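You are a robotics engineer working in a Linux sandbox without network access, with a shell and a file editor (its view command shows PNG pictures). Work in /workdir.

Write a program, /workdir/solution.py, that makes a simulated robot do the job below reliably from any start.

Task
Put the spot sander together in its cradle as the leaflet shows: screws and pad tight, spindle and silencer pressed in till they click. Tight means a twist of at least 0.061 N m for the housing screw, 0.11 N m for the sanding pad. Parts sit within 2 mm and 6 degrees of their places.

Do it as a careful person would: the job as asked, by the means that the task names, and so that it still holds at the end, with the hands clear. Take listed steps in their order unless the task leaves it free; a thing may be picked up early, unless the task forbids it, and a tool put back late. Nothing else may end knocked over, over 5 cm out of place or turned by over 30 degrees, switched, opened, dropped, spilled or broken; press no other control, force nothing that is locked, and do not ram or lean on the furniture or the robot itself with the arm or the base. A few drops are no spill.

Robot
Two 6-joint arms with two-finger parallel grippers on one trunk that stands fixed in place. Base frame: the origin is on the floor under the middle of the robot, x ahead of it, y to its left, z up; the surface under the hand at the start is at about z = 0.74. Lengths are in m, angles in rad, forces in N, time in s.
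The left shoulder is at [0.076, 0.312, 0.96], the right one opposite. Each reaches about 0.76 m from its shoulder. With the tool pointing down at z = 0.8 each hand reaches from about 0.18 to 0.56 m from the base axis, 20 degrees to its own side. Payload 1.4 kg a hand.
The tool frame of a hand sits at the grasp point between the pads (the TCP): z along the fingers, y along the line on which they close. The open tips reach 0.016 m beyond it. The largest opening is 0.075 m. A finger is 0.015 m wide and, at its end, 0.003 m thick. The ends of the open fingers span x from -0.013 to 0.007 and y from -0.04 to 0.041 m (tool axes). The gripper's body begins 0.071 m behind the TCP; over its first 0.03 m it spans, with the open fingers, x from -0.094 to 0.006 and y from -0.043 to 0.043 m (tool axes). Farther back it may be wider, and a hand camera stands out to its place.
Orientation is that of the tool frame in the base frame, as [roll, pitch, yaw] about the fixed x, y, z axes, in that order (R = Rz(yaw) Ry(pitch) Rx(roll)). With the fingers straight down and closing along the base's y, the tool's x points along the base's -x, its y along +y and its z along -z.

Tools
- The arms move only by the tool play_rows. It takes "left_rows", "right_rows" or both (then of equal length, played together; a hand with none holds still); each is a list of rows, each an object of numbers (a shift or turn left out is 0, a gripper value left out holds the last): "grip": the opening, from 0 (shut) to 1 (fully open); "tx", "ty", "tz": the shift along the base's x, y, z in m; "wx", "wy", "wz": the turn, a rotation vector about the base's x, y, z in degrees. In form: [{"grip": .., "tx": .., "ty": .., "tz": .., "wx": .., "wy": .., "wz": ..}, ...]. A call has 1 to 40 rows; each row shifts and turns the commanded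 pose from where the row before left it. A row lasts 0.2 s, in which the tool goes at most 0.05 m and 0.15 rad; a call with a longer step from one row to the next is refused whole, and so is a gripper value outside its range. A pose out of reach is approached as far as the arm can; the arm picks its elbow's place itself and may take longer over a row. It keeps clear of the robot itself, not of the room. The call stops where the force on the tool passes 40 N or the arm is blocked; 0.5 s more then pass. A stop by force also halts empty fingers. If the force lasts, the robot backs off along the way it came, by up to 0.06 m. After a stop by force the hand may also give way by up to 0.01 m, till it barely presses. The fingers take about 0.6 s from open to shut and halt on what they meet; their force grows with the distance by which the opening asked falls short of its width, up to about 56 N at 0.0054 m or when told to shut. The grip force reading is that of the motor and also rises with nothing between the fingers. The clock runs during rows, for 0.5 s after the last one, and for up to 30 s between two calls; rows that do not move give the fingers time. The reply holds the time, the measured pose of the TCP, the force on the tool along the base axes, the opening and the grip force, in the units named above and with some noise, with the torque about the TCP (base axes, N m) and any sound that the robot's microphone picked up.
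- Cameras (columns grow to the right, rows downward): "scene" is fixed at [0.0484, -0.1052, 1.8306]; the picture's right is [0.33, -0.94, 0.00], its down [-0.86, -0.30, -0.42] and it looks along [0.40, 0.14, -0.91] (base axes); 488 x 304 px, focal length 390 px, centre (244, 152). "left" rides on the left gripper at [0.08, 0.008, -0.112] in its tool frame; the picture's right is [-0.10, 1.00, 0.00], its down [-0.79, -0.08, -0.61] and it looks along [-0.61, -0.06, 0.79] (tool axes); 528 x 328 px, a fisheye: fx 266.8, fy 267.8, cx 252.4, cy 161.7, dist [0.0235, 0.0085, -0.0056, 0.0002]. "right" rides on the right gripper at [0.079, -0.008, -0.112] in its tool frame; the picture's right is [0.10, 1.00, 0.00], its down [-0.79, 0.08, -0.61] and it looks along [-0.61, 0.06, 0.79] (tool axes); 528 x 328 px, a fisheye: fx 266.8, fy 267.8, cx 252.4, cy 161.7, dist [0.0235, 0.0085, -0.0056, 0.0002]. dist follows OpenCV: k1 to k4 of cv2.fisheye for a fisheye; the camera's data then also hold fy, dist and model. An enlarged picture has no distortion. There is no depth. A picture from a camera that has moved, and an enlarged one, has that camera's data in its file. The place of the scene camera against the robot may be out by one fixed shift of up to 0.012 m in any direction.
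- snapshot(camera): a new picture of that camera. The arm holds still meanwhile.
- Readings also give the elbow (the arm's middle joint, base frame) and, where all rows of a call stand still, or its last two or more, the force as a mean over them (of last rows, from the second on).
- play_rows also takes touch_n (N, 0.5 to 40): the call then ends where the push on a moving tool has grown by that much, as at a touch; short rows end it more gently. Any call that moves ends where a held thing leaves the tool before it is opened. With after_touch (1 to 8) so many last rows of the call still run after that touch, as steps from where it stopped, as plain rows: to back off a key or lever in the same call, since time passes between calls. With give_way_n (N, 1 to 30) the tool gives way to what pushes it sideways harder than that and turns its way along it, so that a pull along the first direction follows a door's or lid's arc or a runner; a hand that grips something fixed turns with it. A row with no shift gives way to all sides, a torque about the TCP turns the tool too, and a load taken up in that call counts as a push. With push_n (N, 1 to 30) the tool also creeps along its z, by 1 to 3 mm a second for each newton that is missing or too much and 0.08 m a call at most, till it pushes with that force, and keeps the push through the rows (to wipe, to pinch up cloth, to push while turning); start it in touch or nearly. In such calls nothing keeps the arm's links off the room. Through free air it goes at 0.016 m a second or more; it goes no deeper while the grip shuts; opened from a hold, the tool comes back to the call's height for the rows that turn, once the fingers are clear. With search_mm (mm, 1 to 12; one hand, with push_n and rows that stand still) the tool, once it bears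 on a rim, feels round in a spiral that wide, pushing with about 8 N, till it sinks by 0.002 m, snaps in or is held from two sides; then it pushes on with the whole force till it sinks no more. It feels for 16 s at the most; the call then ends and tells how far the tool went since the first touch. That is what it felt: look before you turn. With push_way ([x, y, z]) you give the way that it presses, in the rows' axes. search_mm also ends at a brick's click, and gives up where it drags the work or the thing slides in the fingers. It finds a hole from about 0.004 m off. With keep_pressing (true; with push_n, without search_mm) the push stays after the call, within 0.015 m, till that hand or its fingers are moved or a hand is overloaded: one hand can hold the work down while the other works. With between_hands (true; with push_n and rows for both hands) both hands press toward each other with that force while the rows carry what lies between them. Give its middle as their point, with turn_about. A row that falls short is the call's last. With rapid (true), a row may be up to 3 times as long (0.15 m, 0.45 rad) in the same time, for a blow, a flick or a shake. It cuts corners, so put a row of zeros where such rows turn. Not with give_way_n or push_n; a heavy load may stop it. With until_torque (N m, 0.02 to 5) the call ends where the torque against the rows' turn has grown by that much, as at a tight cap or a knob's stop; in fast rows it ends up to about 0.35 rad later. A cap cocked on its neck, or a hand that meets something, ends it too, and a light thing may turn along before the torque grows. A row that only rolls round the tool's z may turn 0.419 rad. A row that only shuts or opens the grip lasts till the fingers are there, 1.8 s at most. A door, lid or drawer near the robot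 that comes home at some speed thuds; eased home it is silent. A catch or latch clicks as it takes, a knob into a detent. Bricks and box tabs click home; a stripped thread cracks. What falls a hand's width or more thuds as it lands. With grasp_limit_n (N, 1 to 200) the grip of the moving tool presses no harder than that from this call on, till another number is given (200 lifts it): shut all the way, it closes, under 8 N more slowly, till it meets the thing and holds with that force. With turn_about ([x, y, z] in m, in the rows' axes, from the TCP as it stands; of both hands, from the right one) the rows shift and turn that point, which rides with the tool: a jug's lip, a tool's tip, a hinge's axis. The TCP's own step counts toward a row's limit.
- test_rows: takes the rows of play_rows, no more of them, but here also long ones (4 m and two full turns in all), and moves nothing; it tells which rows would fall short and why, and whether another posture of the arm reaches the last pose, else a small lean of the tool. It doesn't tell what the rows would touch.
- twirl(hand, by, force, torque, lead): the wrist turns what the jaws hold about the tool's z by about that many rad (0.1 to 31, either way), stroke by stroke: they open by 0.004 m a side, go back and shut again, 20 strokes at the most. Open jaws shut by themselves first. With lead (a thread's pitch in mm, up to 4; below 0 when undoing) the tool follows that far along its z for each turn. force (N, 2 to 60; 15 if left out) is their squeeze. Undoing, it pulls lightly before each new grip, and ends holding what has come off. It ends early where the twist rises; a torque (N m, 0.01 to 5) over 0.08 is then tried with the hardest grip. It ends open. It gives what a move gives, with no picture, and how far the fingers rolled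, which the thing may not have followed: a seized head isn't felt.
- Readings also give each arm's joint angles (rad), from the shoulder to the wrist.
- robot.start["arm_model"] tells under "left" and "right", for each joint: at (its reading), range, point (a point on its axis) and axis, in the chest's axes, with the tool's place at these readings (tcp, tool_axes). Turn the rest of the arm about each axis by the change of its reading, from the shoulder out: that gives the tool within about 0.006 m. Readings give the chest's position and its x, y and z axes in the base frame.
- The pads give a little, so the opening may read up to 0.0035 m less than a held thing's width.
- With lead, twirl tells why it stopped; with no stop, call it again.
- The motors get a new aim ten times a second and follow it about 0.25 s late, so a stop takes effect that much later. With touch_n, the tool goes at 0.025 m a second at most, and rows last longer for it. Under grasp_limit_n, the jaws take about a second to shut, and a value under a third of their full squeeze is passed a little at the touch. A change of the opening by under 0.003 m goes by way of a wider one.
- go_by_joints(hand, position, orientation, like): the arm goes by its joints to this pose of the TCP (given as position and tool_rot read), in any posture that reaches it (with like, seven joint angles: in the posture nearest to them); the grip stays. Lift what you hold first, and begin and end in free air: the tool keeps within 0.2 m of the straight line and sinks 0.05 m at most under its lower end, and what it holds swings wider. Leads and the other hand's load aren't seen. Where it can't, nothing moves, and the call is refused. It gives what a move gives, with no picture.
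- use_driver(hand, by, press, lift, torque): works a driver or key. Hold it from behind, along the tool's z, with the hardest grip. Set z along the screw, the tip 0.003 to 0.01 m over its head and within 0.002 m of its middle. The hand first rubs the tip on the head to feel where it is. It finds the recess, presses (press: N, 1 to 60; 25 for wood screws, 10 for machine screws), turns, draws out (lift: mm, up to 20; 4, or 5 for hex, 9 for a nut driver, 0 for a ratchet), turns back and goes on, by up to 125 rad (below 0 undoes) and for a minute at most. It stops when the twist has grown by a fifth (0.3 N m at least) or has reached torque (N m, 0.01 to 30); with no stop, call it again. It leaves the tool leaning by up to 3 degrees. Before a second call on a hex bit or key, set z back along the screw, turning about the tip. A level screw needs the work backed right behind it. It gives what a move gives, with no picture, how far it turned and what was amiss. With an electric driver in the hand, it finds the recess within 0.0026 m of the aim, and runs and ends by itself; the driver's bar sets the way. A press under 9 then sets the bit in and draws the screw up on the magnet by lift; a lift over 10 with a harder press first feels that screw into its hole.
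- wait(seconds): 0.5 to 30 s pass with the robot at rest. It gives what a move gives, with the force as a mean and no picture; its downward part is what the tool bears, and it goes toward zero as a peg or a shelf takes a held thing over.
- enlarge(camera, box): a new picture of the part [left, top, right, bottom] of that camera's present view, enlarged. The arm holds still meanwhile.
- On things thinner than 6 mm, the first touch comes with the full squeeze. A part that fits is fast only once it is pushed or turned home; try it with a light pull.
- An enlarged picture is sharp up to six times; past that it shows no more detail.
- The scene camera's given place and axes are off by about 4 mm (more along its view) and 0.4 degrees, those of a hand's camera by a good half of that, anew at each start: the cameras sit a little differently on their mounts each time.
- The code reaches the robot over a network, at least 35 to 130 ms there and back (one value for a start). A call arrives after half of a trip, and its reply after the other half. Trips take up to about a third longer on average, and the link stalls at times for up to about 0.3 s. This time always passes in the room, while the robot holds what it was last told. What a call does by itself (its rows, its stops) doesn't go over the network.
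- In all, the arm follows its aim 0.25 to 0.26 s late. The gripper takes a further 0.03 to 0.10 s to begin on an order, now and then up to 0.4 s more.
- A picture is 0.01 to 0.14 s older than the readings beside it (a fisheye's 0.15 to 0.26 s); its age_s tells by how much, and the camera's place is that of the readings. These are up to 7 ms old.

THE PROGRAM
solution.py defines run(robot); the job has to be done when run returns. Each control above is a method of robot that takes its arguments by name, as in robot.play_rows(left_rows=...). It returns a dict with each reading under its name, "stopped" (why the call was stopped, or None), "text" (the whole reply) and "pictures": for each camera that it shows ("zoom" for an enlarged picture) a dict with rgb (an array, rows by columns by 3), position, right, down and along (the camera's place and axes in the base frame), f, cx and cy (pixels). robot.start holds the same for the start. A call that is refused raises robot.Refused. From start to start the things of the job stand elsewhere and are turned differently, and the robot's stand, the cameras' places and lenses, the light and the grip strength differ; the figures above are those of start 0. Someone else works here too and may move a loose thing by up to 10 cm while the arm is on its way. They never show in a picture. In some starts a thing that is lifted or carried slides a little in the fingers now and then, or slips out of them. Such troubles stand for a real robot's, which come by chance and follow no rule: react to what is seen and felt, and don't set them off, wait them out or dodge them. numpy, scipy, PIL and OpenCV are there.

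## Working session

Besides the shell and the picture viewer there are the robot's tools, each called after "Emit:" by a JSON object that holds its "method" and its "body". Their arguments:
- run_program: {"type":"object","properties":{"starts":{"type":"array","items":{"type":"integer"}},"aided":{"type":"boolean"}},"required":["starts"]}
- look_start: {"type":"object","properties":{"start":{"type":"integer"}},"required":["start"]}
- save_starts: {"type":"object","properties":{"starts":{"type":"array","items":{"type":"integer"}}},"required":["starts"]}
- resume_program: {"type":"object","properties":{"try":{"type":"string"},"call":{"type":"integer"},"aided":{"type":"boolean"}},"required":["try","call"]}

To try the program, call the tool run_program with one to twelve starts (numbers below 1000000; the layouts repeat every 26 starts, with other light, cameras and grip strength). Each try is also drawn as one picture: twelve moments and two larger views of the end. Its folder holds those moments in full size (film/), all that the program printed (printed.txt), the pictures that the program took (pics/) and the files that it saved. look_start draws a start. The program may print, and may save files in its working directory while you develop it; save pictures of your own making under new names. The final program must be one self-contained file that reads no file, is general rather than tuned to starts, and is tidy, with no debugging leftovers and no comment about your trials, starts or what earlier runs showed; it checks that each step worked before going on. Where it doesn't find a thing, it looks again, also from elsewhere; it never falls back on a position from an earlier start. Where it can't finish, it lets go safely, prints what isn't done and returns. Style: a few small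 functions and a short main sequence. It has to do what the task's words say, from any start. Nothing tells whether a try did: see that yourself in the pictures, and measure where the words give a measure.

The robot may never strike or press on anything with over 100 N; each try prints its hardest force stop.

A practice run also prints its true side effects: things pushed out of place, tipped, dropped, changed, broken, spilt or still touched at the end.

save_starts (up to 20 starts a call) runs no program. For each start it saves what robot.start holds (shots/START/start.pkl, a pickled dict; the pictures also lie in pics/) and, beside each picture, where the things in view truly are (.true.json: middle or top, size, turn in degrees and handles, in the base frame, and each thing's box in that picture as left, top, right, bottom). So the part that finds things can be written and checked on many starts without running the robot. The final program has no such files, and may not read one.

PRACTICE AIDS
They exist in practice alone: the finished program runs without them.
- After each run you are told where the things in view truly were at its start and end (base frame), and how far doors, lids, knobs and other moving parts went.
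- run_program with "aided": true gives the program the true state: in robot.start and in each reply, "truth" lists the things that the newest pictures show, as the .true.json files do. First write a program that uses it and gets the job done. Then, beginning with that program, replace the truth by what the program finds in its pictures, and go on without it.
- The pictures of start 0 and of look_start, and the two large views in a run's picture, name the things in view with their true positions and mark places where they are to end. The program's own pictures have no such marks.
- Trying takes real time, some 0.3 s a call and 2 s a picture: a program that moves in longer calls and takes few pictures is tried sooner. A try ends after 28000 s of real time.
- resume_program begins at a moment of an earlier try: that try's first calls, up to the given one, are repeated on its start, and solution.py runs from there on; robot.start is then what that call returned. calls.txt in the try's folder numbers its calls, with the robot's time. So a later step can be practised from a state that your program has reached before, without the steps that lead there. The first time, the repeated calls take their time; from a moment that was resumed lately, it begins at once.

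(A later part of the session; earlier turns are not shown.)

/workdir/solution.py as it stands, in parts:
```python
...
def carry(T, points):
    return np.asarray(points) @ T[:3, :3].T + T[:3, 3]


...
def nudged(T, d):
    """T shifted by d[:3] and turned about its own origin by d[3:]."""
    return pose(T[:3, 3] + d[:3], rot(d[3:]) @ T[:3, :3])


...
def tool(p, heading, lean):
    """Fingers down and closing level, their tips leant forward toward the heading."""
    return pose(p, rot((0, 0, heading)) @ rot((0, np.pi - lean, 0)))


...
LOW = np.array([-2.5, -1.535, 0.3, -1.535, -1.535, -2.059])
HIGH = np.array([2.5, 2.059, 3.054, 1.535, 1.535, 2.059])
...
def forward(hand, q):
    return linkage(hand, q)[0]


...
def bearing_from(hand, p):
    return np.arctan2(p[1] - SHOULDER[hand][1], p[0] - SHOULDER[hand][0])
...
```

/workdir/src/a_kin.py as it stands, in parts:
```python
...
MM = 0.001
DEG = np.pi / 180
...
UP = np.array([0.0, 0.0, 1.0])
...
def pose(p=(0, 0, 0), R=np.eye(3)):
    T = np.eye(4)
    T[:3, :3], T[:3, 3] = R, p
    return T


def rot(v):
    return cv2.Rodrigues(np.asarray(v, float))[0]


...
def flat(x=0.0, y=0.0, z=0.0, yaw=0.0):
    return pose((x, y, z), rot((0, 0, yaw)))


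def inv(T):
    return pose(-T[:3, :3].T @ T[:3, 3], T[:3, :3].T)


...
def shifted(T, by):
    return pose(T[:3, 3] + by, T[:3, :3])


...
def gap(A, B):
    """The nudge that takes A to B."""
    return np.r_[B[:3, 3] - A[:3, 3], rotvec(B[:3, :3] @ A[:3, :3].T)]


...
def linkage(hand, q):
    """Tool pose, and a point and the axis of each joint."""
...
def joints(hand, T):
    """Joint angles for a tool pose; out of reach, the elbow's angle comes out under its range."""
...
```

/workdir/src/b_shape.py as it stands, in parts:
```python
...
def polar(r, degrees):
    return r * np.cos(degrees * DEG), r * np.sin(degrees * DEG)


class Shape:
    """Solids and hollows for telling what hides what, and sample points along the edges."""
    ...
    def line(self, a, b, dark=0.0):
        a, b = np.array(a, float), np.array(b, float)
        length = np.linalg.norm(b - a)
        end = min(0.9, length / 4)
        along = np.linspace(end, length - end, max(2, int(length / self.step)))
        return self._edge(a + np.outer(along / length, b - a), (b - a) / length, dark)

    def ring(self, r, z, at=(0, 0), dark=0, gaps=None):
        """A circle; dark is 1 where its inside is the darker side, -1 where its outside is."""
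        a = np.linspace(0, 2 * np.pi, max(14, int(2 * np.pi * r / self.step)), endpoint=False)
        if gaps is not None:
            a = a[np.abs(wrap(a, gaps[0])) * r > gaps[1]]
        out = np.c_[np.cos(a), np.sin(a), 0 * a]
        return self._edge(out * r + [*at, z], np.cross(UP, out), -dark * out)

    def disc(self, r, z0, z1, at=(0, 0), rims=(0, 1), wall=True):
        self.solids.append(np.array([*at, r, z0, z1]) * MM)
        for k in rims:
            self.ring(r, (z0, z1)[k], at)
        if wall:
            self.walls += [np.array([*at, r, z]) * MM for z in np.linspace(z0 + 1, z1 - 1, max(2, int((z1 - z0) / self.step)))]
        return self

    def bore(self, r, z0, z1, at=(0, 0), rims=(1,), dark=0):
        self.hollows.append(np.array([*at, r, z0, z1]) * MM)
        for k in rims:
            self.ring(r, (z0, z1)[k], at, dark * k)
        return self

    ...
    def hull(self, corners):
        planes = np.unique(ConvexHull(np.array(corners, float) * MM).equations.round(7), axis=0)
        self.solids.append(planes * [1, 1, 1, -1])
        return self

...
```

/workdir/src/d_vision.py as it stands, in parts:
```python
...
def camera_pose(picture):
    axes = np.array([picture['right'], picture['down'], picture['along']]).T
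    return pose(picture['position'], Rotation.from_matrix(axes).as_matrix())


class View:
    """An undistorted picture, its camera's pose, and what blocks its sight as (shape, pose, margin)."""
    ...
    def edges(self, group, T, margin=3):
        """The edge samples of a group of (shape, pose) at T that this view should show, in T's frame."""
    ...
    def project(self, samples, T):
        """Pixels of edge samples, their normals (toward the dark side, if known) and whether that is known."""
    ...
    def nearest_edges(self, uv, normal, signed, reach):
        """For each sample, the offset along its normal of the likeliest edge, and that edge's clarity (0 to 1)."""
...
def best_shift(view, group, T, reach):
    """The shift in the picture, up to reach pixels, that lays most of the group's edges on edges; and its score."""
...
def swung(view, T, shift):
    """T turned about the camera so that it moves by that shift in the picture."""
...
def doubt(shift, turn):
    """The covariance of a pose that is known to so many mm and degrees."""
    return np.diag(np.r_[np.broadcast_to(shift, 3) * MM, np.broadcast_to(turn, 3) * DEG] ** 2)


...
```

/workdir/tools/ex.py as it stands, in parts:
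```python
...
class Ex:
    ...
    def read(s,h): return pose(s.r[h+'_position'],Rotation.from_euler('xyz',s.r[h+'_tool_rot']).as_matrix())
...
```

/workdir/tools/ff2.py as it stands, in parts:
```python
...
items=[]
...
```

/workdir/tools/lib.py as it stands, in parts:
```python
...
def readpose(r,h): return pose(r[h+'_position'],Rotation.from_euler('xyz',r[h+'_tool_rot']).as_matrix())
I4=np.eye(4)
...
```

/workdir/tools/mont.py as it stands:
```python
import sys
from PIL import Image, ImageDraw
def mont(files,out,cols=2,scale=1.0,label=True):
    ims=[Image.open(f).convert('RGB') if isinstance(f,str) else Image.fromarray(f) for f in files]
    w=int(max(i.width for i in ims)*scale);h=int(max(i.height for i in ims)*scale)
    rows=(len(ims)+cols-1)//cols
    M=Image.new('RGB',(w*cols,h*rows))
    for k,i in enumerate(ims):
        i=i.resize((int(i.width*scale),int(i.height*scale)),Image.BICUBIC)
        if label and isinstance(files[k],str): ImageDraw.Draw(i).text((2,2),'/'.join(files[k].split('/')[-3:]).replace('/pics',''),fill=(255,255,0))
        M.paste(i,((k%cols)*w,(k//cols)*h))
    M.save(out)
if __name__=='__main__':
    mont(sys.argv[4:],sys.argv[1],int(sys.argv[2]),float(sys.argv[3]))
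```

```bash
cd /workdir
cat > src/c_models.py <<'E'


# ---------------------------------------------------------------- the bench and the parts
# The bench frame stands on the table under the sander's axis, with the handle along -y.

PINS = [polar(23.5, a) for a in (30, 150)]
SCREW_HOLES = [polar(32.8, a) for a in (90, 210, 330)]
SILENCER_HOLE = (0, -66.05)


def cradle_shape():
    s = Shape(2.5).box((119.5, 169.6), 0, 11.1, (0, -15), edges='t')
    for side in (-1, 1):
        s.ring(3.9, 12.4, (48 * side, 58.2)).ring(3.9, 12.4, (48 * side, -88.4))
        s.box((13.7, 23.8), 12.5, 33.7, (21.63 * side, -68.05))
    for a in (90, 200, 340):
        s.box((15.74, 27.8), 12.5, 33.7, polar(46.65, a), a)
    return s


def head_shape():
    s = Shape(2.0).disc(38, 12, 38, rims=(1,), wall=False).bore(14.2, 35, 38, rims=(0, 1)).bore(6.45, 20, 35)
    for at in SCREW_HOLES:
        s.bore(2.5, 20, 38, at, dark=1)
    for at in PINS:
        s.disc(1.8, 38, 71, at, rims=())
    s.box((28, 46.8), 12, 36.6, (0, -60.5), edges='t').bore(5.26, 20, 36.6, SILENCER_HOLE, dark=1)
    return s.box((7.5, 7.2), 38, 45, (0, -34.5), edges='').box((18, 50), 14, 34, (0, -108), edges='')


def pinned_shape(height):
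    s = Shape().disc(27.9, 0, height)
    for at in PINS:
        s.bore(2.2, 0, height, at, dark=1)
    return s


def rotor_shape():
    s = Shape(1).disc(16, 2, 22, rims=()).disc(9, 0, 2, rims=(), wall=False).bore(6.33, 0, 22, dark=1)
    s.ring(16, 2, gaps=(72 * DEG, 2.4)).ring(16, 22, gaps=(72 * DEG, 2.4))
    for a in range(0, 360, 72):
        R = rot((0, 0, a * DEG))
        s.box((9, 3.56), 0, 22, polar(12.64, a), a, edges='', hollow=True)
        s.line(R @ [8.14, -1.78, 22], R @ [8.14, 1.78, 22], R[:, 0])
        for y in (-1.78, 1.78):
            s.line(R @ [8.14, y, 22], R @ [15.9, y, 22], -np.sign(y) * R[:, 1]).line(R @ [15.9, y, 2], R @ [15.9, y, 22])
    return s


def housing_shape():
    s = Shape(2).disc(38, 0, 44).disc(18, 44, 55.6).bore(6.63, 0, 55.6, dark=1).bore(28.3, -1, 40, rims=())
    for at in SCREW_HOLES:
        s.bore(2.44, 0, 44, at, dark=1)
    for side in (-1, 1):
        s.line((1.6 * side, -19, 44.1), (1.6 * side, -37.5, 44.1), (side, 0, 0))
    return s


CRADLE, HEAD = cradle_shape(), head_shape()
VANE_RACK = Shape(3).box((24, 170), 0, 13.7, (60, 240))
SCREW_RACK = Shape(3).box((40, 240), 0, 45, (-25, -300)).bore(6.5, 0, 45, (-25, -365), dark=1)
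PAD_RACK = Shape(3).box((36, 170), 0, 44.3, (80, -290))
HEX_KEY = Shape().box((30, 74), 104, 130, (79, -343), edges='').disc(5, 40, 110, (79, -343), rims=(), wall=False)
LEAFLET = Shape().box((160, 440), 0, 280, (262, -60), edges='')

BEARING = Shape(1).disc(13.85, 0, 8).bore(6.6, 0, 8, rims=(0, 1)).ring(11.9, 8, dark=1).ring(8.6, 8, dark=-1)
BRONZE_PLATE = pinned_shape(8).bore(9.5, 0, 8)
GREY_PLATE = pinned_shape(8).bore(14.45, 3, 8, rims=(0, 1)).bore(6.75, 0, 3)
CYLINDER = pinned_shape(20).bore(18.86, 0, 20, (0, -2), rims=(0, 1))
ROTOR, HOUSING = rotor_shape(), housing_shape()
VANE = Shape(0.8).box((7.5, 2.9), 0, 19)
SCREW = Shape(0.8).disc(2.4, 0, 50.2, rims=()).disc(4, 50.2, 55)
SPINDLE = Shape().disc(6, 6, 62, rims=()).disc(4.5, 0, 6, rims=(), wall=False).disc(20, 62, 76).bore(4.5, 66, 76, dark=1)
SILENCER = Shape(1).disc(5, 0, 10, rims=()).disc(8, 10, 13.3).disc(6.95, 13.3, 28.5, rims=(1,))
PAD = Shape(2).disc(4, 0, 15, rims=()).disc(31, 15, 27)


# ---------------------------------------------------------------- the hand, in the tool frame

FINGER_SECTIONS = np.array([(16, 5.6, -4.5, 2.2), (3, 6.9, -14.6, 4.6), (-12, 7.6, -26, 7), (-25, 8.2, -37, 11.5),
                            (-45, 9.2, -58, 19), (-60, 10, -94, 23)])


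def finger_shape(side):
    """A finger with its pad at y = 0. A section is its z, the x of its two edges and its thickness."""
    s = Shape(1)
    corners = np.array([[(x, y * side, z) for x in (front, back) for y in (0, thick)] for z, front, back, thick in FINGER_SECTIONS])
    for a, b in zip(corners, corners[1:]):
        s.hull(np.vstack([a, b]))
    outer = np.array([(6.3, 3.18, 14.8), (6.9, 4.88, 3), (7.3, 6.05, -5), (7.6, 6.92, -12), (8.2, 11.45, -25)])
    inner = np.array([(5.6, 0.53, 16), (-4.5, 0.16, 16), (-23, 0.16, -8), (-36, 0.96, -25)])
    for points, dark in ((outer * (1, side, 1), -side), (inner * (1, side, 1), side)):
        for a, b in zip(points, points[1:]):
            s.line(a, b, (0, dark, 0))
    for _ in range(3):
        s.line((5.6, 0.3 * side, 16), (5.6, 1.3 * side, 16), -UP)
    return s


FINGERS = {side: finger_shape(side) for side in (-1, 1)}
PALM = Shape().box((112, 100), -78, -56, (-40, 0), edges='').disc(32, -200, -78, (-44, 0), rims=(), wall=False)


def fingers(width):
    return [(FINGERS[side], flat(y=side * width / 2)) for side in (-1, 1)]
E
cat > tools/an4.py <<'E'
exec(open('tools/lib.py').read())
g=[(CRADLE,I4),(HEAD,I4)]
out={}
for st,y in((0,.01),(1,-.04),(3,.01),(10,.01)):
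    L=pickle.load(open(f'runs/004_start{st}/log.pkl','rb'));B=flat(.51,y,.74)
    for h in('left','right'):
        x=[x for x in L if x.get('tag')=='fing' and x['hand']==h][0];v=View(x['pic']);M=inv(readpose(x['r'],h))@v.T;v.T=M
        gg=fingers(x['r'][h+'_grip_width']);sh,s=best_shift(v,gg,I4,40);T=swung(v,I4,sh);T[:3,:3]=np.eye(3)
        lens=inv(fit([v],gg,T,doubt(5,.2),(12,8,5,3,2,2),prior=I4).T)@M
        D=[];s=np.zeros(6);q0=None
        for x in L:
            if 'pic' in x and x['hand']!=h: continue
            q=joints(h,camera_pose(x['pic'])@inv(M) if 'pic' in x else readpose(x['r'],h))
            if q0 is not None: s=np.clip(s+(q-q0)/.0015,-1,1)
            q0=q
            if x.get('tag') in('cradle','step'):
                v=View(x['pic']);v.blockers=[(sh,v.T@inv(lens)@a,1*MM) for sh,a in fingers(.075)]
                sh,sc=best_shift(v,g,B,110);f=fit([v],g,swung(v,B,sh),doubt(10,5),(14,10,8,5,3,2))
                if f.match>.75: D.append(dict(q=q,s=s.copy(),seen=inv(v.T)@f.T,cov=f.cov,lens=lens,B=B,tag=x['tag'],moved=gap(readpose(x['r'],h),v.T@inv(M))))
        out[st,h]=D
pickle.dump(out,open('v/an4.pkl','wb'))
print(np.array([d['moved'] for D in out.values() for d in D]).std(0)*1e3, np.sqrt(np.diag(D[3]['cov']))*1e3)
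E
python3 tools/an4.py; cat > tools/an5.py <<'E'
exec(open('tools/lib.py').read())
from scipy.optimize import least_squares
out=pickle.load(open('v/an4.pkl','rb'))
for (st,h),D in out.items():
    def lever(q):
        T,p,a=linkage(h,q);c=T[:3,3]-.12*T[:3,2]-.044*T[:3,0];return np.cross(c-p,[0,0,-1]).__mul__(a).sum(1)
    for d in D: d['g']=lever(d['q'])
    q0=np.mean([d['q'] for d in D],0);g0=np.mean([d['g'] for d in D],0)
    def dq(d,x): return joints(h,shifted(d['B'],x[:3])@inv(d['seen'])@inv(d['lens']@pose((0,0,0),rot(x[3:6]))))-d['q']
    def res(x,use):
        X=np.array([dq(d,x)-x[6:12]-use[0]*x[12:18]*(d['q']-q0)-use[1]*x[18:24]*(d['g']-g0)-use[2]*x[24:30]*d['s'] for d in D])
        return np.r_[(X/.002).ravel(),x[:3]/.002,x[3:6]/.004,x[12:18]/.02,x[18:24]/.1,x[24:30]/.003]
    o=f'{st} {h[0]} n{len(D)}'
    for use in((0,0,0),(1,1,1)):
        r=least_squares(res,np.zeros(30),args=(use,));o+=f' sd {r.fun[:6*len(D)].reshape(-1,6).std(0)*2}'
    x=r.x*1e3;print(o,'\n   base',x[:3].round(1),'rot',x[3:6].round(1),'slope',x[12:18].round(0),'grav',x[19:23].round(0),'lash',x[24:30].round(1))
E
python3 tools/an5.py
```

```text
[0.42 0.36 0.33 0.97 1.13 1.05] [0.07 0.14 0.11 1.45 1.3  1.24]
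0 l n44 sd [2.8  1.67 2.73 6.23 2.07 5.28] sd [1.72 1.47 2.52 4.49 1.52 2.34] 
   base [ 1.5 -4.4 -4.1] rot [-0.1  0.3  3.2] slope [-33.   9. -31. -32. -24. -22.] grav [-12. -54. 175.  15.] lash [-2.5 -1.5 -1.9 -0.9 -2.  -1.9]
0 r n8 sd [ 4.44  4.37  6.22 14.83  6.16 15.47] sd [2.66 1.45 2.36 3.97 3.25 6.12] 
   base [-0.4 -0.2  4.4] rot [ 5.1 13.4 -2.8] slope [-30.  13. -28. -39. -21. -25.] grav [-30. -55. 210.  10.] lash [ -3.6  -3.1  -7.3 -16.4  -5.7  -9. ]
1 l n43 sd [2.5  1.19 2.81 2.86 1.6  3.37] sd [1.65 1.15 2.8  2.4  1.18 1.88] 
   base [-6.5 -0.9 -2.2] rot [ 4.3 -1.5 -7.9] slope [-26.   8.   8.   2. -21. -20.] grav [  3. -71. 217.  13.] lash [-2.8 -1.7 -3.2 -2.7 -0.2 -2.2]
1 r n8 sd [3.   1.89 2.22 6.04 2.81 8.12] sd [1.16 0.77 1.61 4.18 2.1  2.96] 
   base [ 2.2 -1.6 -2.5] rot [7.6 2.8 0.6] slope [-20.   8. -10.  -6.  -5. -11.] grav [-73.  -2. 188.  -0.] lash [-2.5 -1.3 -1.5  0.4 -3.4 -5.3]
3 l n44 sd [2.82 1.63 2.13 6.2  1.83 5.69] sd [1.45 1.19 2.14 5.01 1.59 2.37] 
   base [-6.4  0.7  1. ] rot [ 3.8 -3.6 -0.4] slope [-28.  18. -17. -20. -16. -28.] grav [-80. -68. 180.   8.] lash [-3.  -1.  -0.2 -1.7 -0.4 -2.1]
3 r n8 sd [ 6.87  4.84  4.41 16.55  8.32 20.91] sd [5.15 1.56 4.34 6.53 6.67 5.44] 
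   base [-5.3  1.1  1.8] rot [5.4 6.7 3. ] slope [-35.  16. -29. -21. -27. -26.] grav [-140.  -52.  177.    9.] lash [ -5.1  -2.7  -1.5 -13.8  -3.8 -15.3]
10 l n44 sd [3.27 1.86 2.94 6.17 3.03 6.81] sd [1.85 1.57 2.36 4.66 1.98 3.05] 
   base [ 4.8 -3.4  1.3] rot [2.3 0.4 6.2] slope [-23.  20. -30. -29. -29. -30.] grav [-66.  83. 104.  19.] lash [-3.2 -1.4 -1.5 -2.2 -3.2 -2.7]
10 r n8 sd [ 4.36  2.4   4.41  8.36  2.82 13.45] sd [3.22 1.33 3.82 5.15 1.28 6.01] 
   base [ 4.2 -4.7  3.3] rot [13.2  2.5 -3. ] slope [-14.  19. -26. -22. -11. -29.] grav [-66.  42. -84.   9.] lash [-3.6 -1.3  0.7 -6.2 -1.9 -5.8]
```

```bash
cd /workdir && cat > src/e_arm.py <<'E'


# ---------------------------------------------------------------- an arm and where its hand truly is

class Trouble(Exception):
    """A step did not work."""


class Calibration:
    """A Kalman filter for the errors of an arm's readings.

    Its state: for each joint an offset, a passing error, a gain, a sag and a backlash; then the place of
    the base in the bench frame and a turn of the camera on its mount.
    """
    PASSING = np.array([1.5, 1.5, 2.5, 4, 2.5, 4]) * 1e-3
    USUAL = np.array([0, 0.9, 1.5, 0.6, 0, 0])

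    def __init__(self, hand, base):
        self.hand, self.lash = hand, np.zeros(6)
        self.x = np.r_[np.zeros(12), [-0.025] * 6, np.zeros(6), [-0.002] * 6, base, np.zeros(3)]
        self.P = np.diag(np.r_[[0.05] * 6, self.PASSING, [0.012] * 6, 0, [0.05] * 4, 0, [0.001] * 6,
                               0.008, 0.008, 0.004, [0.004] * 3] ** 2)

    def terms(self, q, lash):
        T, points, axes = linkage(self.hand, q)
        lever = (np.cross(UP, carry(T, [-0.044, 0, -0.12]) - points) * axes).sum(1)
        return np.hstack([np.diag(d) for d in (np.ones(6), np.ones(6), q - self.USUAL, lever, lash)])

    def true_joints(self, q, lash=None):
        return q + self.terms(q, self.lash if lash is None else lash) @ self.x[:30]

    def true_pose(self, q):
        return shifted(forward(self.hand, self.true_joints(q)), self.x[30:33])

    def read_joints(self, T, lash=None):
        """What the joints read with the tool truly at T."""
        true = q = joints(self.hand, shifted(T, -self.x[30:33]))
        for _ in range(3):
            q = q + true - self.true_joints(q, lash)
        return q

    def lash_after(self, change):
        return np.clip(self.lash + change / 0.002, -1, 1)

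    def moved(self, change):
        self.lash = self.lash_after(change)
        keep = np.ones(len(self.x))
        keep[6:12] = np.exp(-np.linalg.norm(change) / 0.4 - 0.02)
        self.x, self.P = self.x * keep, self.P * np.outer(keep, keep)
        self.P[6:12, 6:12] += np.diag((1 - keep[6:12] ** 2) * self.PASSING ** 2)

    def effect(self, q, camera, p):
        """How each state shifts and turns what the camera places at p."""
        _, points, axes = linkage(self.hand, self.true_joints(q))
        about_joints = np.vstack([np.cross(axes, p - points - self.x[30:33]).T, axes.T])
        about_camera = np.vstack([np.cross(camera[:3, :3].T, p - camera[:3, 3]).T, camera[:3, :3]])
        return np.hstack([about_joints @ self.terms(q, self.lash), np.eye(6, 3), about_camera])

    def correct(self, q, camera, seen, known, cov):
        """Learns from a fit of a thing whose pose is known to cov, and returns the thing's likeliest pose."""
        H = self.effect(q, camera, seen.T[:3, 3])
        weight = np.linalg.inv(H @ self.P @ H.T + 2 * seen.cov + doubt(0.1, 0.1) + cov)
        miss, gain = gap(seen.T, known), self.P @ H.T @ weight
        self.x, self.P = self.x + gain @ miss, self.P - gain @ H @ self.P
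        return nudged(known, -cov @ weight @ miss)


def fisheye_pixel(picture, d):
    off_axis = np.hypot(d[0], d[1])
    a = np.arctan2(off_axis, d[2])
    r = a * np.polyval([*picture['dist'][::-1], 1], a * a) / max(off_axis, 1e-9)
    return np.array([picture['cx'] + picture['f'] * r * d[0], picture['cy'] + picture['fy'] * r * d[1]])


class Arm:
    FRICTION = np.array([2.8, 6, 6, 5, 4, 4.5]) * 1e-3

    def __init__(self, robot, hand, base):
        self.robot, self.hand, self.model = robot, hand, Calibration(hand, base)
        self.q, self.held, self.in_hand = None, None, None
        self.take(robot.start)
        self.aim = forward(hand, self.q)
        self.lens = self.mount = inv(self.aim) @ camera_pose(robot.start['pictures'][hand])
        self.optics = {k: robot.start['pictures'][hand][k] for k in ('f', 'fy', 'cx', 'cy', 'dist')}

    def take(self, reply):
        h = self.hand
        self.now_at(pose(reply[h + '_position'], Rotation.from_euler('xyz', reply[h + '_tool_rot']).as_matrix()))
        self.width, self.force = reply[h + '_grip_width'], np.array(reply[h + '_contact_force'])
        return reply

    def now_at(self, read):
        q = joints(self.hand, read)
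        if self.q is not None:
            self.model.moved(q - self.q)
        self.q = q

    @property
    def T(self):
        return self.model.true_pose(self.q)

    @property
    def camera(self):
        return self.T @ self.lens @ pose(R=rot(self.model.x[33:]))

    def slack(self, T):
        q = self.model.read_joints(T)
        return min((q - LOW).min(), (HIGH - q).min())

    def play(self, aims, width=None, **options):
        """Plays a row for each commanded pose."""
        for first in range(0, len(aims), 40):
            rows = []
            for aim in aims[first:first + 40]:
                d, self.aim = gap(self.aim, aim), aim
                rows.append(dict(zip(('tx', 'ty', 'tz', 'wx', 'wy', 'wz'), np.r_[d[:3], d[3:] / DEG].tolist())))
                if width is not None:
                    rows[-1]['grip'] = float(np.clip(width / WIDEST, 0, 1))
            reply = self.take(self.robot.play_rows(**{self.hand + '_rows': rows}, **options))
            if reply['stopped']:
                self.aim = forward(self.hand, self.q)
                break
        return reply

    def grip(self, width, **options):
        return self.play([self.aim], width, **options)

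    def aims_through(self, poses, step):
        """Commanded poses, at most a step apart, that lead the tool through the true poses despite the friction."""
        q, aim = self.q, joints(self.hand, self.aim)
        aims, lag = [self.aim], aim - q
        way = np.where(self.model.lash == 0, 1, np.sign(self.model.lash))
        for T in poses:
            goal = self.model.read_joints(T, self.model.lash_after(self.model.read_joints(T) - q))
            turns = (goal - q) * way < -0.0008
            way = np.where(turns, -way, way)
            lag = np.clip(lag + 2 * turns * way * self.FRICTION, -3 * self.FRICTION, 3 * self.FRICTION)
            if np.abs(goal - q).max() > 0.15:
                lag = way * self.FRICTION
            aims += sweep(self.hand, aim, goal + lag, step)
            q, aim = goal, goal + lag
        return aims[1:]

    def go(self, *poses, step=0.04, width=None, **options):
        aims = self.aims_through(poses, step)
        return self.play(aims + aims[-1:], width, **options)

    def settle(self, T, within=0.6 * MM, tries=4):
        """Goes the last millimetres to T by the readings."""
        for _ in range(tries):
            miss = gap(self.T, T)
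            if np.linalg.norm(miss[:3]) < within and np.linalg.norm(miss[3:]) < 1.2 * DEG:
                break
            self.go(T)

    def body(self):
        """What the hand is and holds, as (shape, pose in the tool frame)."""
        return fingers(self.width) + [(PALM, np.eye(4))]

    def look(self, p, radius):
        """An enlarged picture of the ball of that radius around p."""
        d = carry(inv(self.camera), p)
        half = np.clip(self.optics['f'] * radius / np.linalg.norm(d), 30, 150)
        middle = np.clip(fisheye_pixel(self.optics, d), half, np.array([528, 328]) - half)
        picture = self.robot.enlarge(camera=self.hand, box=np.r_[middle - half, middle + half].tolist())['pictures']['zoom']
        self.now_at(camera_pose(picture) @ inv(self.mount))
        view = View(picture, self.camera)
        view.blockers = [(shape, self.T @ at, 1.2 * MM) for shape, at in self.body()]
        return view

    def learn(self, view, seen, known, cov=np.zeros((6, 6))):
        """Corrects the arm's errors, and the view's pose, by a fit in that view."""
        before = self.camera
        T = self.model.correct(self.q, view.T, seen, known, cov)
        change = self.camera @ inv(before)
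        view.T = change @ view.T
        view.blockers = [(shape, change @ at, grow) for shape, at, grow in view.blockers]
        return T

    def find_fingers(self):
        """Places the camera against the open fingers."""
        view = self.look(carry(self.T, [0, 0, -0.003]), 0.058)
        view.T, view.blockers, group = self.mount, [], fingers(self.width)
        shift, _ = best_shift(view, group, np.eye(4), 40)
        start = pose(swung(view, np.eye(4), shift)[:3, 3])
        found = fit([view], group, start, doubt(5, 0.2), (12, 8, 5, 3, 2, 2), np.eye(4))
        if found.match > 0.6:
            self.lens = inv(found.T) @ self.mount
        return found.match > 0.6


WIDEST = 0.075


def sweep(hand, a, b, step):
    """Tool poses along the straight way between two sets of joint angles, at most a step apart."""
    count = 1
    while True:
        poses = [forward(hand, a + (b - a) * k / count) for k in range(count + 1)]
        gaps = np.array([gap(A, B) for A, B in zip(poses, poses[1:])])
        most = max(np.linalg.norm(gaps[:, :3], axis=1).max() / step, np.linalg.norm(gaps[:, 3:], axis=1).max() / 0.14)
        if most <= 1:
            return poses[1:]
        count = int(count * most) + 1
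E
cat > tools/dev.py <<'E'


# ---- development only
import pickle,time,os,base64,zlib
np.set_printoptions(precision=2,suppress=True,linewidth=200)
I4=np.eye(4)
LOG=open('log.txt','w');T0=time.time()
class Rec:
    n=0;truth={};last=None
    def __init__(s,r): s.r=r;s.start=r.start;s.Refused=r.Refused;s.see(r.start)
    def see(s,r):
        if r.get('truth'): Rec.truth=r['truth']
    def __getattr__(s,k):
        f=getattr(s.r,k)
        def g(**kw):
            r=f(**kw);Rec.n+=1;s.see(r);Rec.last=r
            t=r.get('text','')
            odd=[l for l in t.split('\n') if l and not l.startswith(('time_s','left_','right_','chest','truth','{','['))]
            if k not in('enlarge','snapshot') and odd: log('  !',k,' | '.join(odd)[:600])
            return r
        return g
def log(*a): LOG.write(f'{Rec.n} '+' '.join(str(round(float(x),2)) if isinstance(x,(float,np.floating)) else str(x) for x in a)+'\n');LOG.flush()
def fmt(d): return '['+' '.join('%.2f'%x for x in np.r_[d[:3]/MM,d[3:]/DEG])+']'
def fp(T): return fmt(gap(I4,T))
def draw(view,items,name):
    im=view.rgb.copy()
    for group,T in items:
        s=view.edges(group,T)
        if len(s)<1: continue
        uv,n,sg=view.project(s,T);o,c=view.nearest_edges(uv,n,sg,2)
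        for p,oo in zip(uv,o): cv2.circle(im,(int(p[0]*16),int(p[1]*16)),12,(0,255,0) if abs(oo)<1 else (255,0,255),-1,cv2.LINE_AA,4)
    cv2.putText(im,f'{Rec.n} {name}',(3,14),0,.5,(255,255,0),1)
    cv2.imwrite(f'o{Rec.n:04d}_{name}.jpg',im[...,::-1],[1,88])
E
cat > tools/x1.py <<'E'
BENCH=[(CRADLE,I4),(HEAD,I4)]
def coarse(view,g,T,reach=110):
    best=None
    for dz in(0,-.015,.015):
        T1=shifted(T,dz*view.T[:3,2]);sh,sc=best_shift(view,g,T1,reach);f=fit([view],g,swung(view,T1,sh),doubt(10,5),(14,10,8,5,3,2))
        if best is None or f.match>best.match: best=f
        if best.match>.75: break
    return best
def sight(a,name='c',rad=.085,first=False):
    v=a.look(np.array([0,-.01,.03]),rad)
    f=coarse(v,BENCH,I4,150) if first else fit([v],BENCH,I4,doubt(10,5),(14,10,8,5,3,2))
    if f.match<.6: f=coarse(v,BENCH,I4)
    draw(v,[(BENCH,f.T)],name)
    log(a.hand,name,'match',f.match,'miss',fp(f.T))
    if f.match>.5: a.learn(v,f,I4)
    return v,f
def viewpose(a,p,psi,lean,d):
    hd=bearing_from(a.hand,p-a.model.x[30:33])+psi*DEG
    while True:
        T=tool((0,0,0),hd,lean*DEG);cam=T@a.lens
        T[:3,3]=p-d*(cam[:3,:3]@[0,-np.sin(15*DEG),np.cos(15*DEG)])-cam[:3,3]
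        T[2,3]=max(T[2,3],.11)
        if a.slack(T)>.08 or lean>50: return T
        lean+=5
def setup(robot):
    tr=robot.start['truth'];o=max((x['centre'] for x in tr if x['name']=='housing screw'),key=lambda c:c[1]);C=np.array([o[0]+.025,o[1]+.2,.74])
    arms={h:Arm(robot,h,-C) for h in('left','right')}
    for h,a in arms.items():
        a.home=tool(np.array([.3,.33 if h=='left' else -.33,.95])-C,0,10*DEG)
        a.go(a.home);log(a.find_fingers(),fmt(gap(a.mount,a.lens)))
    for h,a in arms.items():
        for k,(psi,lean,d) in enumerate(((0,15,.28),(-35,20,.22),(35,20,.22))):
            a.go(viewpose(a,np.array([0,0,.03]),psi,lean,d));sight(a,'c',.13 if k==0 else .09,True)
        a.go(a.home)
    return arms,C
def low(T): return carry(T,[[5.6*MM,0,.016],[-4.5*MM,0,.016]])[:,2].min()
def run(robot):
    robot=Rec(robot);arms,C=setup(robot)
    a=arms['left']
    T=viewpose(a,np.array([0,0,.03]),0,25,.2)
    a.go(T)
    for k in range(3): v,f=sight(a,'still');log('q',a.q*1e3)
    rng=np.random.default_rng(0)
    for k in range(6):
        G=shifted(T,rng.uniform(-1,1,3)*(.004 if k%2 else .015))
        for i in range(3): a.go(G);log('miss',fmt(gap(a.T,G)),'lag',(joints(a.hand,a.aim)-a.q)*1e3)
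        sight(a,'step');log('true miss',fmt(gap(a.T,G)))
    # touch the cradle plate (z 11.1) in front of the head
    for lean in(10,35):
        p=np.array([-.042,.045,.0111]);hd=bearing_from('left',p+C)
        T=tool(p,hd,lean*DEG);T=shifted(T,p-carry(T,[.0056,0,.016]))
        a.go(shifted(T,.05*UP),width=.004);a.go(shifted(T,.004*UP));sight(a,'pre');a.settle(shifted(T,.004*UP))
        for k in range(9):
            a.play([shifted(a.aim,-.002*UP)]*3);z=low(a.T)*1e3
            if k%2==0: sight(a,'touch')
            log('down',k,'tip z',z,low(a.T)*1e3,'xy',a.T[:2,3]*1e3,'aim-read',fmt(gap(forward('left',a.q),a.aim)),'F',a.force)
        a.go(shifted(T,.008*UP));a.settle(shifted(T,.008*UP))
        r=a.play([shifted(a.aim,-.003*k*UP) for k in range(1,9)],touch_n=3.);log('touch',low(a.T)*1e3,a.force,r['stopped'])
        a.play([a.aim]*3);log('still',low(a.T)*1e3,a.force)
        for k in range(4): a.play([shifted(a.aim,.002*UP)]*2);log('up',low(a.T)*1e3,a.force)
        a.go(shifted(T,.06*UP))
    a.go(a.home);log(time.time()-T0)
E
cat > tools/mk.sh <<'E'
#!/bin/bash
cd /workdir; cat src/[a-y]_*.py tools/dev.py "$@" > solution.py; python3 -c "compile(open('solution.py').read(),'s','exec')"
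E
chmod +x tools/mk.sh; tools/mk.sh tools/x1.py
```

```text
(no output)
```

Emit:
{"method": "run_program", "body": {"starts": [0], "aided": true}}

```text
start 0: the program ran to its end; ended at 109 s after 113 calls; force stops 0; side effects: none; picture: runs/007_start0/film.png
truly, at the start (base frame, m): ball bearing middle [0.324, 0.17, 0.744], turned 142.0 degrees; ball bearing middle [0.562, -0.151, 0.744], turned -36.0 degrees; bronze end plate middle [0.512, 0.108, 0.744], turned -149.0 degrees; slotted rotor middle [0.586, 0.084, 0.751], turned -70.0 degrees; motor cylinder middle [0.67, 0.258, 0.75], turned -108.0 degrees; grey end plate middle [0.382, -0.239, 0.744], turned 5.0 degrees; motor housing middle [0.578, -0.467, 0.768], turned 14.0 degrees; housing screw middle [0.485, -0.19, 0.777], turned -90.0 degrees; housing screw middle [0.485, -0.222, 0.777], turned -90.0 degrees; housing screw middle [0.485, -0.254, 0.777], turned -90.0 degrees; sander spindle middle [0.351, -0.112, 0.754], turned 113.0 degrees; exhaust silencer middle [0.485, -0.292, 0.79], turned -90.0 degrees; sanding pad middle [0.59, -0.235, 0.789], turned -90.0 degrees; tee handle hex key middle [0.589, -0.333, 0.806], turned -90.0 degrees
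truly, at the end (base frame, m): ball bearing middle [0.324, 0.17, 0.744], turned 142.0 degrees; ball bearing middle [0.562, -0.151, 0.744], turned -36.0 degrees; bronze end plate middle [0.512, 0.108, 0.744], turned -149.0 degrees; slotted rotor middle [0.586, 0.084, 0.751], turned -70.0 degrees; motor cylinder middle [0.67, 0.258, 0.75], turned -108.0 degrees; grey end plate middle [0.382, -0.239, 0.744], turned 5.0 degrees; motor housing middle [0.578, -0.467, 0.768], turned 14.0 degrees; housing screw middle [0.485, -0.19, 0.777], turned -90.0 degrees; housing screw middle [0.485, -0.222, 0.777], turned -90.0 degrees; housing screw middle [0.485, -0.254, 0.777], turned -90.0 degrees; sander spindle middle [0.351, -0.112, 0.754], turned 113.0 degrees; exhaust silencer middle [0.485, -0.292, 0.79], turned -90.0 degrees; sanding pad middle [0.59, -0.235, 0.789], turned -90.0 degrees; tee handle hex key middle [0.589, -0.333, 0.806], turned -90.0 degrees; sander head middle [0.51, -0.029, 0.782], turned -89.0 degrees
```

```bash
cd /workdir && cut -c1-260 runs/007_start0/log.txt
```

```text
1   ! play_rows left joints allow a turn about the tool's z of: [2.094, -2.269]
2 True [0.44 -0.79 -0.40 0.01 -0.11 -0.02]
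3   ! play_rows right joints allow a turn about the tool's z of: [2.269, -2.094]
4 True [0.06 1.12 1.66 -0.01 0.02 0.01]
5   ! play_rows left joints allow a turn about the tool's z of: [2.094, -2.094]
6 left c match 0.91 miss [3.97 7.88 -3.15 1.03 -0.42 0.05]
7   ! play_rows left joints allow a turn about the tool's z of: [1.396, -2.793]
8 left c match 0.89 miss [-0.57 1.79 1.53 0.28 0.43 1.11]
9   ! play_rows left joints allow a turn about the tool's z of: [2.793, -1.396]
10 left c match 0.93 miss [-1.13 -1.47 0.59 -0.01 0.12 -0.54]
11   ! play_rows left joints allow a turn about the tool's z of: [2.094, -2.269]
12   ! play_rows right joints allow a turn about the tool's z of: [2.094, -2.094]
13 right c match 0.9 miss [-0.31 -9.34 -5.41 0.66 1.58 -0.65]
14   ! play_rows right joints allow a turn about the tool's z of: [1.396, -2.793]
15 right c match 0.92 miss [0.25 1.56 2.02 0.12 0.06 0.76]
16   ! play_rows right joints allow a turn about the tool's z of: [2.793, -1.396]
17 right c match 0.9 miss [-2.62 -0.35 0.90 -0.24 0.73 -0.45]
18   ! play_rows right joints allow a turn about the tool's z of: [2.269, -2.094]
19   ! play_rows left joints allow a turn about the tool's z of: [2.094, -2.094]
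20 left still match 0.91 miss [0.33 0.62 0.39 0.09 0.07 0.18]
20 q [-588.4   754.35 1315.33  631.46   23.47   -2.87]
21 left still match 0.91 miss [-0.12 0.03 0.09 0.05 0.04 0.04]
21 q [-588.59  754.51 1315.03  631.51   23.51   -2.96]
22 left still match 0.91 miss [-0.05 0.03 0.05 0.03 0.02 0.03]
22 q [-588.59  754.51 1315.03  631.51   23.51   -2.96]
23   ! play_rows left joints allow a turn about the tool's z of: [2.094, -2.094]
23 miss [-0.58 -0.74 -0.20 0.10 0.04 0.06] lag [ -2.65  11.82 -12.94  -0.81   5.51  -3.55]
24   ! play_rows left joints allow a turn about the tool's z of: [2.094, -2.094]
24 miss [-1.02 0.73 -0.73 -0.01 0.25 0.13] lag [-1.73 10.7  -8.83  8.01  3.78 -5.97]
25   ! play_rows left joints allow a turn about the tool's z of: [2.094, -2.094]
25 miss [2.04 0.00 1.02 -0.20 -0.46 0.02] lag [ 1.63 -4.38  4.79 -0.3  -1.43 -4.05]
26 left step match 0.91 miss [0.41 -1.47 0.84 -0.01 -0.18 -0.10]
26 true miss [3.40 -2.15 3.09 -0.44 -0.84 -0.12]
27   ! play_rows left joints allow a turn about the tool's z of: [2.094, -2.094]
27 miss [2.61 1.98 -4.51 -0.07 0.00 0.17] lag [ 9.17 -5.84  3.08 -0.92 -6.41  8.03]
28   ! play_rows left joints allow a turn about the tool's z of: [2.094, -2.094]
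28 miss [-2.02 0.80 -2.63 0.42 0.54 0.07] lag [ 6.94 11.07  2.33 -3.06 -4.2   6.04]
29   ! play_rows left joints allow a turn about the tool's z of: [2.094, -2.094]
29 miss [-1.25 0.18 -0.44 0.24 0.26 -0.13] lag [  1.96  12.29 -12.21  13.73   2.82   0.08]
30 left step match 0.9 miss [1.09 -0.55 0.40 -0.07 -0.14 0.07]
30 true miss [0.20 -0.65 0.66 0.07 -0.02 -0.08]
31   ! play_rows left joints allow a turn about the tool's z of: [2.094, -2.094]
31 miss [-0.89 -1.29 -0.25 -0.36 -0.28 0.15] lag [ 4.27  6.24 -2.88 -2.54 -4.34  2.41]
32   ! play_rows left joints allow a turn about the tool's z of: [2.094, -2.094]
32 miss [-0.67 0.19 1.34 0.27 -0.20 -0.54] lag [ -1.85 -10.49  11.75 -11.06  -2.24   2.73]
33   ! play_rows left joints allow a turn about the tool's z of: [2.094, -2.094]
33 miss [0.54 -1.15 -0.00 -0.07 -0.03 0.26] lag [-3.42 -7.09  5.99 -2.24  7.5   5.97]
34 left step match 0.91 miss [-0.55 0.12 -1.11 0.04 0.11 0.12]
34 true miss [1.00 -1.50 -0.42 -0.12 -0.02 0.37]
35   ! play_rows left joints allow a turn about the tool's z of: [2.094, -2.094]
35 miss [-4.37 2.49 -5.47 0.37 1.16 -0.12] lag [-1.62  9.99  0.74 -4.58  1.19 -2.68]
36   ! play_rows left joints allow a turn about the tool's z of: [2.094, -2.094]
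36 miss [3.59 -2.50 6.20 -0.37 -1.27 0.12] lag [-1.32  0.29  9.31 -4.31  1.15  1.84]
37   ! play_rows left joints allow a turn about the tool's z of: [2.094, -2.094]
37 miss [-3.88 2.69 -5.05 0.40 1.12 -0.28] lag [-3.43 -7.2   5.74 -6.18  1.89 -1.02]
38 left step match 0.91 miss [1.84 -1.60 3.63 -0.28 -0.47 0.03]
38 true miss [-2.74 1.57 -2.52 0.14 0.78 -0.27]
39   ! play_rows left joints allow a turn about the tool's z of: [2.094, -2.094]
39 miss [-0.94 0.85 -4.99 -0.09 0.48 -0.20] lag [-1.69 10.38  0.32 -5.58  2.75  0.06]
40   ! play_rows left joints allow a turn about the tool's z of: [2.094, -2.094]
40 miss [0.54 0.65 3.32 -0.19 -0.23 0.25] lag [  4.28   2.21  14.24 -14.37  -4.68   5.42]
41   ! play_rows left joints allow a turn about the tool's z of: [2.094, -2.094]
41 miss [-0.19 -2.33 2.50 -0.10 -0.33 -0.28] lag [ -0.32 -12.99  10.86  -6.45   5.19  -1.53]
42 left step match 0.91 miss [-1.12 2.76 -2.15 0.40 0.25 0.20]
42 true miss [0.33 -1.02 0.93 0.18 -0.21 -0.12]
43   ! play_rows left joints allow a turn about the tool's z of: [2.094, -2.094]
43 miss [-0.02 -0.81 0.02 -0.20 0.01 0.07] lag [ 2.71 -5.79  6.44 -6.48 -5.29  1.32]
44   ! play_rows left joints allow a turn about the tool's z of: [2.094, -2.094]
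44 miss [0.53 -0.64 0.21 -0.02 -0.12 -0.06] lag [-1.37 -4.4   3.86 -7.15 -4.57 -6.11]
45   ! play_rows left joints allow a turn about the tool's z of: [2.094, -2.094]
45 miss [0.25 -0.64 0.18 -0.07 -0.03 0.12] lag [-3.71  9.05 -8.8  -6.92  3.93 -2.77]
46 left step match 0.9 miss [-0.67 -0.38 -0.73 0.01 0.10 0.08]
46 true miss [-0.66 -0.55 -1.30 0.06 0.23 0.18]
47   ! play_rows left joints allow a turn about the tool's z of: [2.094, -2.094]
48   ! play_rows left joints allow a turn about the tool's z of: [2.094, -2.094]
49 left pre match 0.88 miss [-0.09 -2.30 2.62 -0.21 -0.27 -0.15]
50   ! play_rows left joints allow a turn about the tool's z of: [2.094, -2.094]
51   ! play_rows left joints allow a turn about the tool's z of: [2.094, -2.094]
52   ! play_rows left joints allow a turn about the tool's z of: [2.094, -2.094]
53   ! play_rows left joints allow a turn about the tool's z of: [2.094, -2.094]
54   ! play_rows left joints allow a turn about the tool's z of: [2.094, -2.094]
55 left touch match 0.85 miss [-0.50 -0.76 -0.13 0.01 -0.14 -0.07]
55 down 0 tip z 15.29 15.22 xy [-37.36  43.22] aim-read [-0.99 0.64 -9.53 0.05 0.72 -0.15] F [-0.9 -0.2  3.2]
56   ! play_rows left joints allow a turn about the tool's z of: [2.094, -2.094]
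56 down 1 tip z 14.87 14.87 xy [-37.54  43.34] aim-read [-1.44 0.87 -11.54 0.01 0.82 -0.18] F [ 0.1 -0.3  4.6]
57   ! play_rows left joints allow a turn about the tool's z of: [2.094, -2.094]
58 left touch match 0.85 miss [0.04 -0.07 -0.20 0.03 -0.11 0.03]
58 down 2 tip z 14.79 15.09 xy [-37.25  43.25] aim-read [-1.10 0.54 -13.24 0.06 0.72 -0.16] F [-0.5  0.1  3.3]
59   ! play_rows left joints allow a turn about the tool's z of: [2.094, -2.094]
59 down 3 tip z 14.72 14.72 xy [-37.45  43.38] aim-read [-1.54 0.77 -15.24 0.01 0.82 -0.18] F [-0.2  0.6  4.6]
60   ! play_rows left joints allow a turn about the tool's z of: [2.094, -2.094]
61 left touch match 0.86 miss [-0.03 -0.05 -0.44 0.01 -0.08 0.03]
61 down 4 tip z 14.69 15.0 xy [-37.12  43.24] aim-read [-1.15 0.44 -16.86 0.08 0.72 -0.11] F [-2.8  0.3  4.8]
62   ! play_rows left joints allow a turn about the tool's z of: [2.094, -2.094]
62 down 5 tip z 14.43 14.43 xy [-37.4   43.43] aim-read [-1.74 0.47 -18.74 0.01 0.82 -0.18] F [-1.6  1.8  5. ]
63   ! play_rows left joints allow a turn about the tool's z of: [2.094, -2.094]
64 left touch match 0.86 miss [0.00 -0.06 -0.51 0.02 -0.07 -0.01]
64 down 6 tip z 14.26 14.9 xy [-36.95  43.21] aim-read [-1.25 0.53 -20.61 0.11 0.73 -0.09] F [-2.5  0.9  7.1]
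65   ! play_rows left joints allow a turn about the tool's z of: [2.094, -2.094]
65 down 7 tip z 14.31 14.31 xy [-37.32  43.4 ] aim-read [-1.64 0.87 -22.64 0.10 0.76 -0.04] F [-1.5  1.4  7.1]
66   ! play_rows left joints allow a turn about the tool's z of: [2.094, -2.094]
67 left touch match 0.86 miss [0.34 -0.36 -0.28 -0.02 -0.13 -0.01]
67 down 8 tip z 14.68 14.82 xy [-36.79  43.08] aim-read [-1.29 0.78 -24.38 0.13 0.77 -0.07] F [-1.8  1.2  8.5]
68   ! play_rows left joints allow a turn about the tool's z of: [2.094, -2.094]
69   ! play_rows left joints allow a turn about the tool's z of: [2.094, -2.094]
70   ! play_rows left joints allow a turn about the tool's z of: [2.094, -2.094]
71   ! play_rows left joints allow a turn about the tool's z of: [2.094, -2.094]
72   ! play_rows left joints allow a turn about the tool's z of: [2.094, -2.094]
73   ! play_rows left joints allow a turn about the tool's z of: [2.094, -2.094] | stopped in row 4 (left hand): the force on the tool changed by as much as was asked; the commanded pose now lies on the row's line, as far along as the tool got
73 touch 14.48 [ 0.7 -0.2 -0.1] stopped in row 4 (left hand): the force on the tool changed by as much as was asked; the commanded pose now lies on the row's line, as far along as the tool got
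74   ! play_rows left joints allow a turn about the tool's z of: [2.094, -2.094]
74 still 14.48 [ 0.7  0.9 -0.7]
75   ! play_rows left joints allow a turn about the tool's z of: [2.094, -2.094]
75 up 14.61 [ 1.6 -1.  -0.3]
76   ! play_rows left joints allow a turn about the tool's z of: [2.094, -2.094]
76 up 14.23 [-0.2 -0.5 -1.5]
77   ! play_rows left joints allow a turn about the tool's z of: [2.094, -2.094]
77 up 15.28 [-0.7  0.8 -0.2]
78   ! play_rows left joints allow a turn about the tool's z of: [2.094, -2.094]
78 up 17.68 [ 1.5 -1.6 -1.1]
79   ! play_rows left joints allow a turn about the tool's z of: [2.094, -2.094]
80   ! play_rows left joints allow a turn about the tool's z of: [2.094, -2.094]
81   ! play_rows left joints allow a turn about the tool's z of: [2.094, -2.094]
82 left pre match 0.79 miss [0.57 -1.12 -0.61 0.10 0.03 0.22]
83   ! play_rows left joints allow a turn about the tool's z of: [2.094, -2.094]
84   ! play_rows left joints allow a turn about the tool's z of: [2.094, -2.094]
85   ! play_rows left joints allow a turn about the tool's z of: [2.094, -2.094]
86   ! play_rows left joints allow a turn about the tool's z of: [2.094, -2.094]
87   ! play_rows left joints allow a turn about the tool's z of: [2.094, -2.094]
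88 left touch match 0.8 miss [-0.28 -0.24 -0.57 0.09 0.04 0.17]
88 down 0 tip z 15.43 16.27 xy [-45.11  46.86] aim-read [4.25 -1.05 0.55 -0.52 -0.62 0.10] F [-1.2  0.8  1.7]
89   ! play_rows left joints allow a turn about the tool's z of: [2.094, -2.094]
89 down 1 tip z 16.0 16.0 xy [-44.78  46.63] aim-read [2.58 0.47 -1.99 -0.40 -0.32 0.12] F [-1.7  0.9  0.7]
90   ! play_rows left joints allow a turn about the tool's z of: [2.094, -2.094]
91 left touch match 0.8 miss [0.06 -0.14 0.53 0.03 -0.04 0.17]
91 down 2 tip z 16.54 15.92 xy [-43.74  46.1 ] aim-read [2.88 0.16 -2.85 -0.28 -0.25 0.11] F [0.4 0.9 0.5]
92   ! play_rows left joints allow a turn about the tool's z of: [2.094, -2.094]
92 down 3 tip z 12.94 12.94 xy [-44.38  46.55] aim-read [1.88 0.17 -2.99 -0.34 -0.22 0.00] F [-1.   0.3  0.7]
93   ! play_rows left joints allow a turn about the tool's z of: [2.094, -2.094]
94 left touch match 0.8 miss [-0.05 0.13 0.10 0.05 0.01 0.13]
94 down 4 tip z 11.99 12.54 xy [-43.43  46.09] aim-read [2.35 -0.13 -3.57 -0.32 -0.27 0.08] F [-0.2  0.5  0.9]
95   ! play_rows left joints allow a turn about the tool's z of: [2.094, -2.094]
95 down 5 tip z 11.95 11.95 xy [-43.65  46.25] aim-read [1.48 0.27 -5.89 -0.34 -0.22 0.00] F [-2.1  0.8  2.4]
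96   ! play_rows left joints allow a turn about the tool's z of: [2.094, -2.094]
97 left touch match 0.8 miss [-0.01 0.13 -0.27 0.08 -0.02 0.16]
97 down 6 tip z 11.73 12.36 xy [-43.23  45.95] aim-read [2.24 -0.13 -7.20 -0.31 -0.26 0.08] F [-3.4  1.   4. ]
98   ! play_rows left joints allow a turn about the tool's z of: [2.094, -2.094]
98 down 7 tip z 11.92 11.92 xy [-43.39  46.04] aim-read [1.58 0.57 -9.59 -0.34 -0.22 0.00] F [-2.1  1.1  5.8]
99   ! play_rows left joints allow a turn about the tool's z of: [2.094, -2.094]
100 left touch match 0.8 miss [0.19 -0.20 -0.42 0.03 -0.03 0.11]
100 down 8 tip z 11.68 12.26 xy [-43.04  45.81] aim-read [2.17 0.00 -10.69 -0.30 -0.27 0.09] F [-3.7  1.5  5.4]
101   ! play_rows left joints allow a turn about the tool's z of: [2.094, -2.094]
102   ! play_rows left joints allow a turn about the tool's z of: [2.094, -2.094]
103   ! play_rows left joints allow a turn about the tool's z of: [2.094, -2.094]
104   ! play_rows left joints allow a turn about the tool's z of: [2.094, -2.094]
105   ! play_rows left joints allow a turn about the tool's z of: [2.094, -2.094]
106   ! play_rows left joints allow a turn about the tool's z of: [2.094, -2.094] | stopped in row 4 (left hand): the force on the tool changed by as much as was asked; the commanded pose now lies on the row's line, as far along as the tool got
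106 touch 13.45 [ 0.2  0.2 -0.4] stopped in row 4 (left hand): the force on the tool changed by as much as was asked; the commanded pose now lies on the row's line, as far along as the tool got
107   ! play_rows left joints allow a turn about the tool's z of: [2.094, -2.094]
107 still 13.36 [0.6 0.5 0.2]
108   ! play_rows left joints allow a turn about the tool's z of: [2.094, -2.094]
108 up 13.47 [-0.5  0.  -0.5]
109   ! play_rows left joints allow a turn about the tool's z of: [2.094, -2.094]
109 up 13.35 [ 0.2 -0.4 -1.7]
110   ! play_rows left joints allow a turn about the tool's z of: [2.094, -2.094]
110 up 14.59 [-0.1  0.1 -1.6]
111   ! play_rows left joints allow a turn about the tool's z of: [2.094, -2.094]
111 up 16.17 [-0.5  0.3 -1.3]
112   ! play_rows left joints allow a turn about the tool's z of: [2.094, -2.094]
113   ! play_rows left joints allow a turn about the tool's z of: [2.094, -2.269]
113 146.33
```

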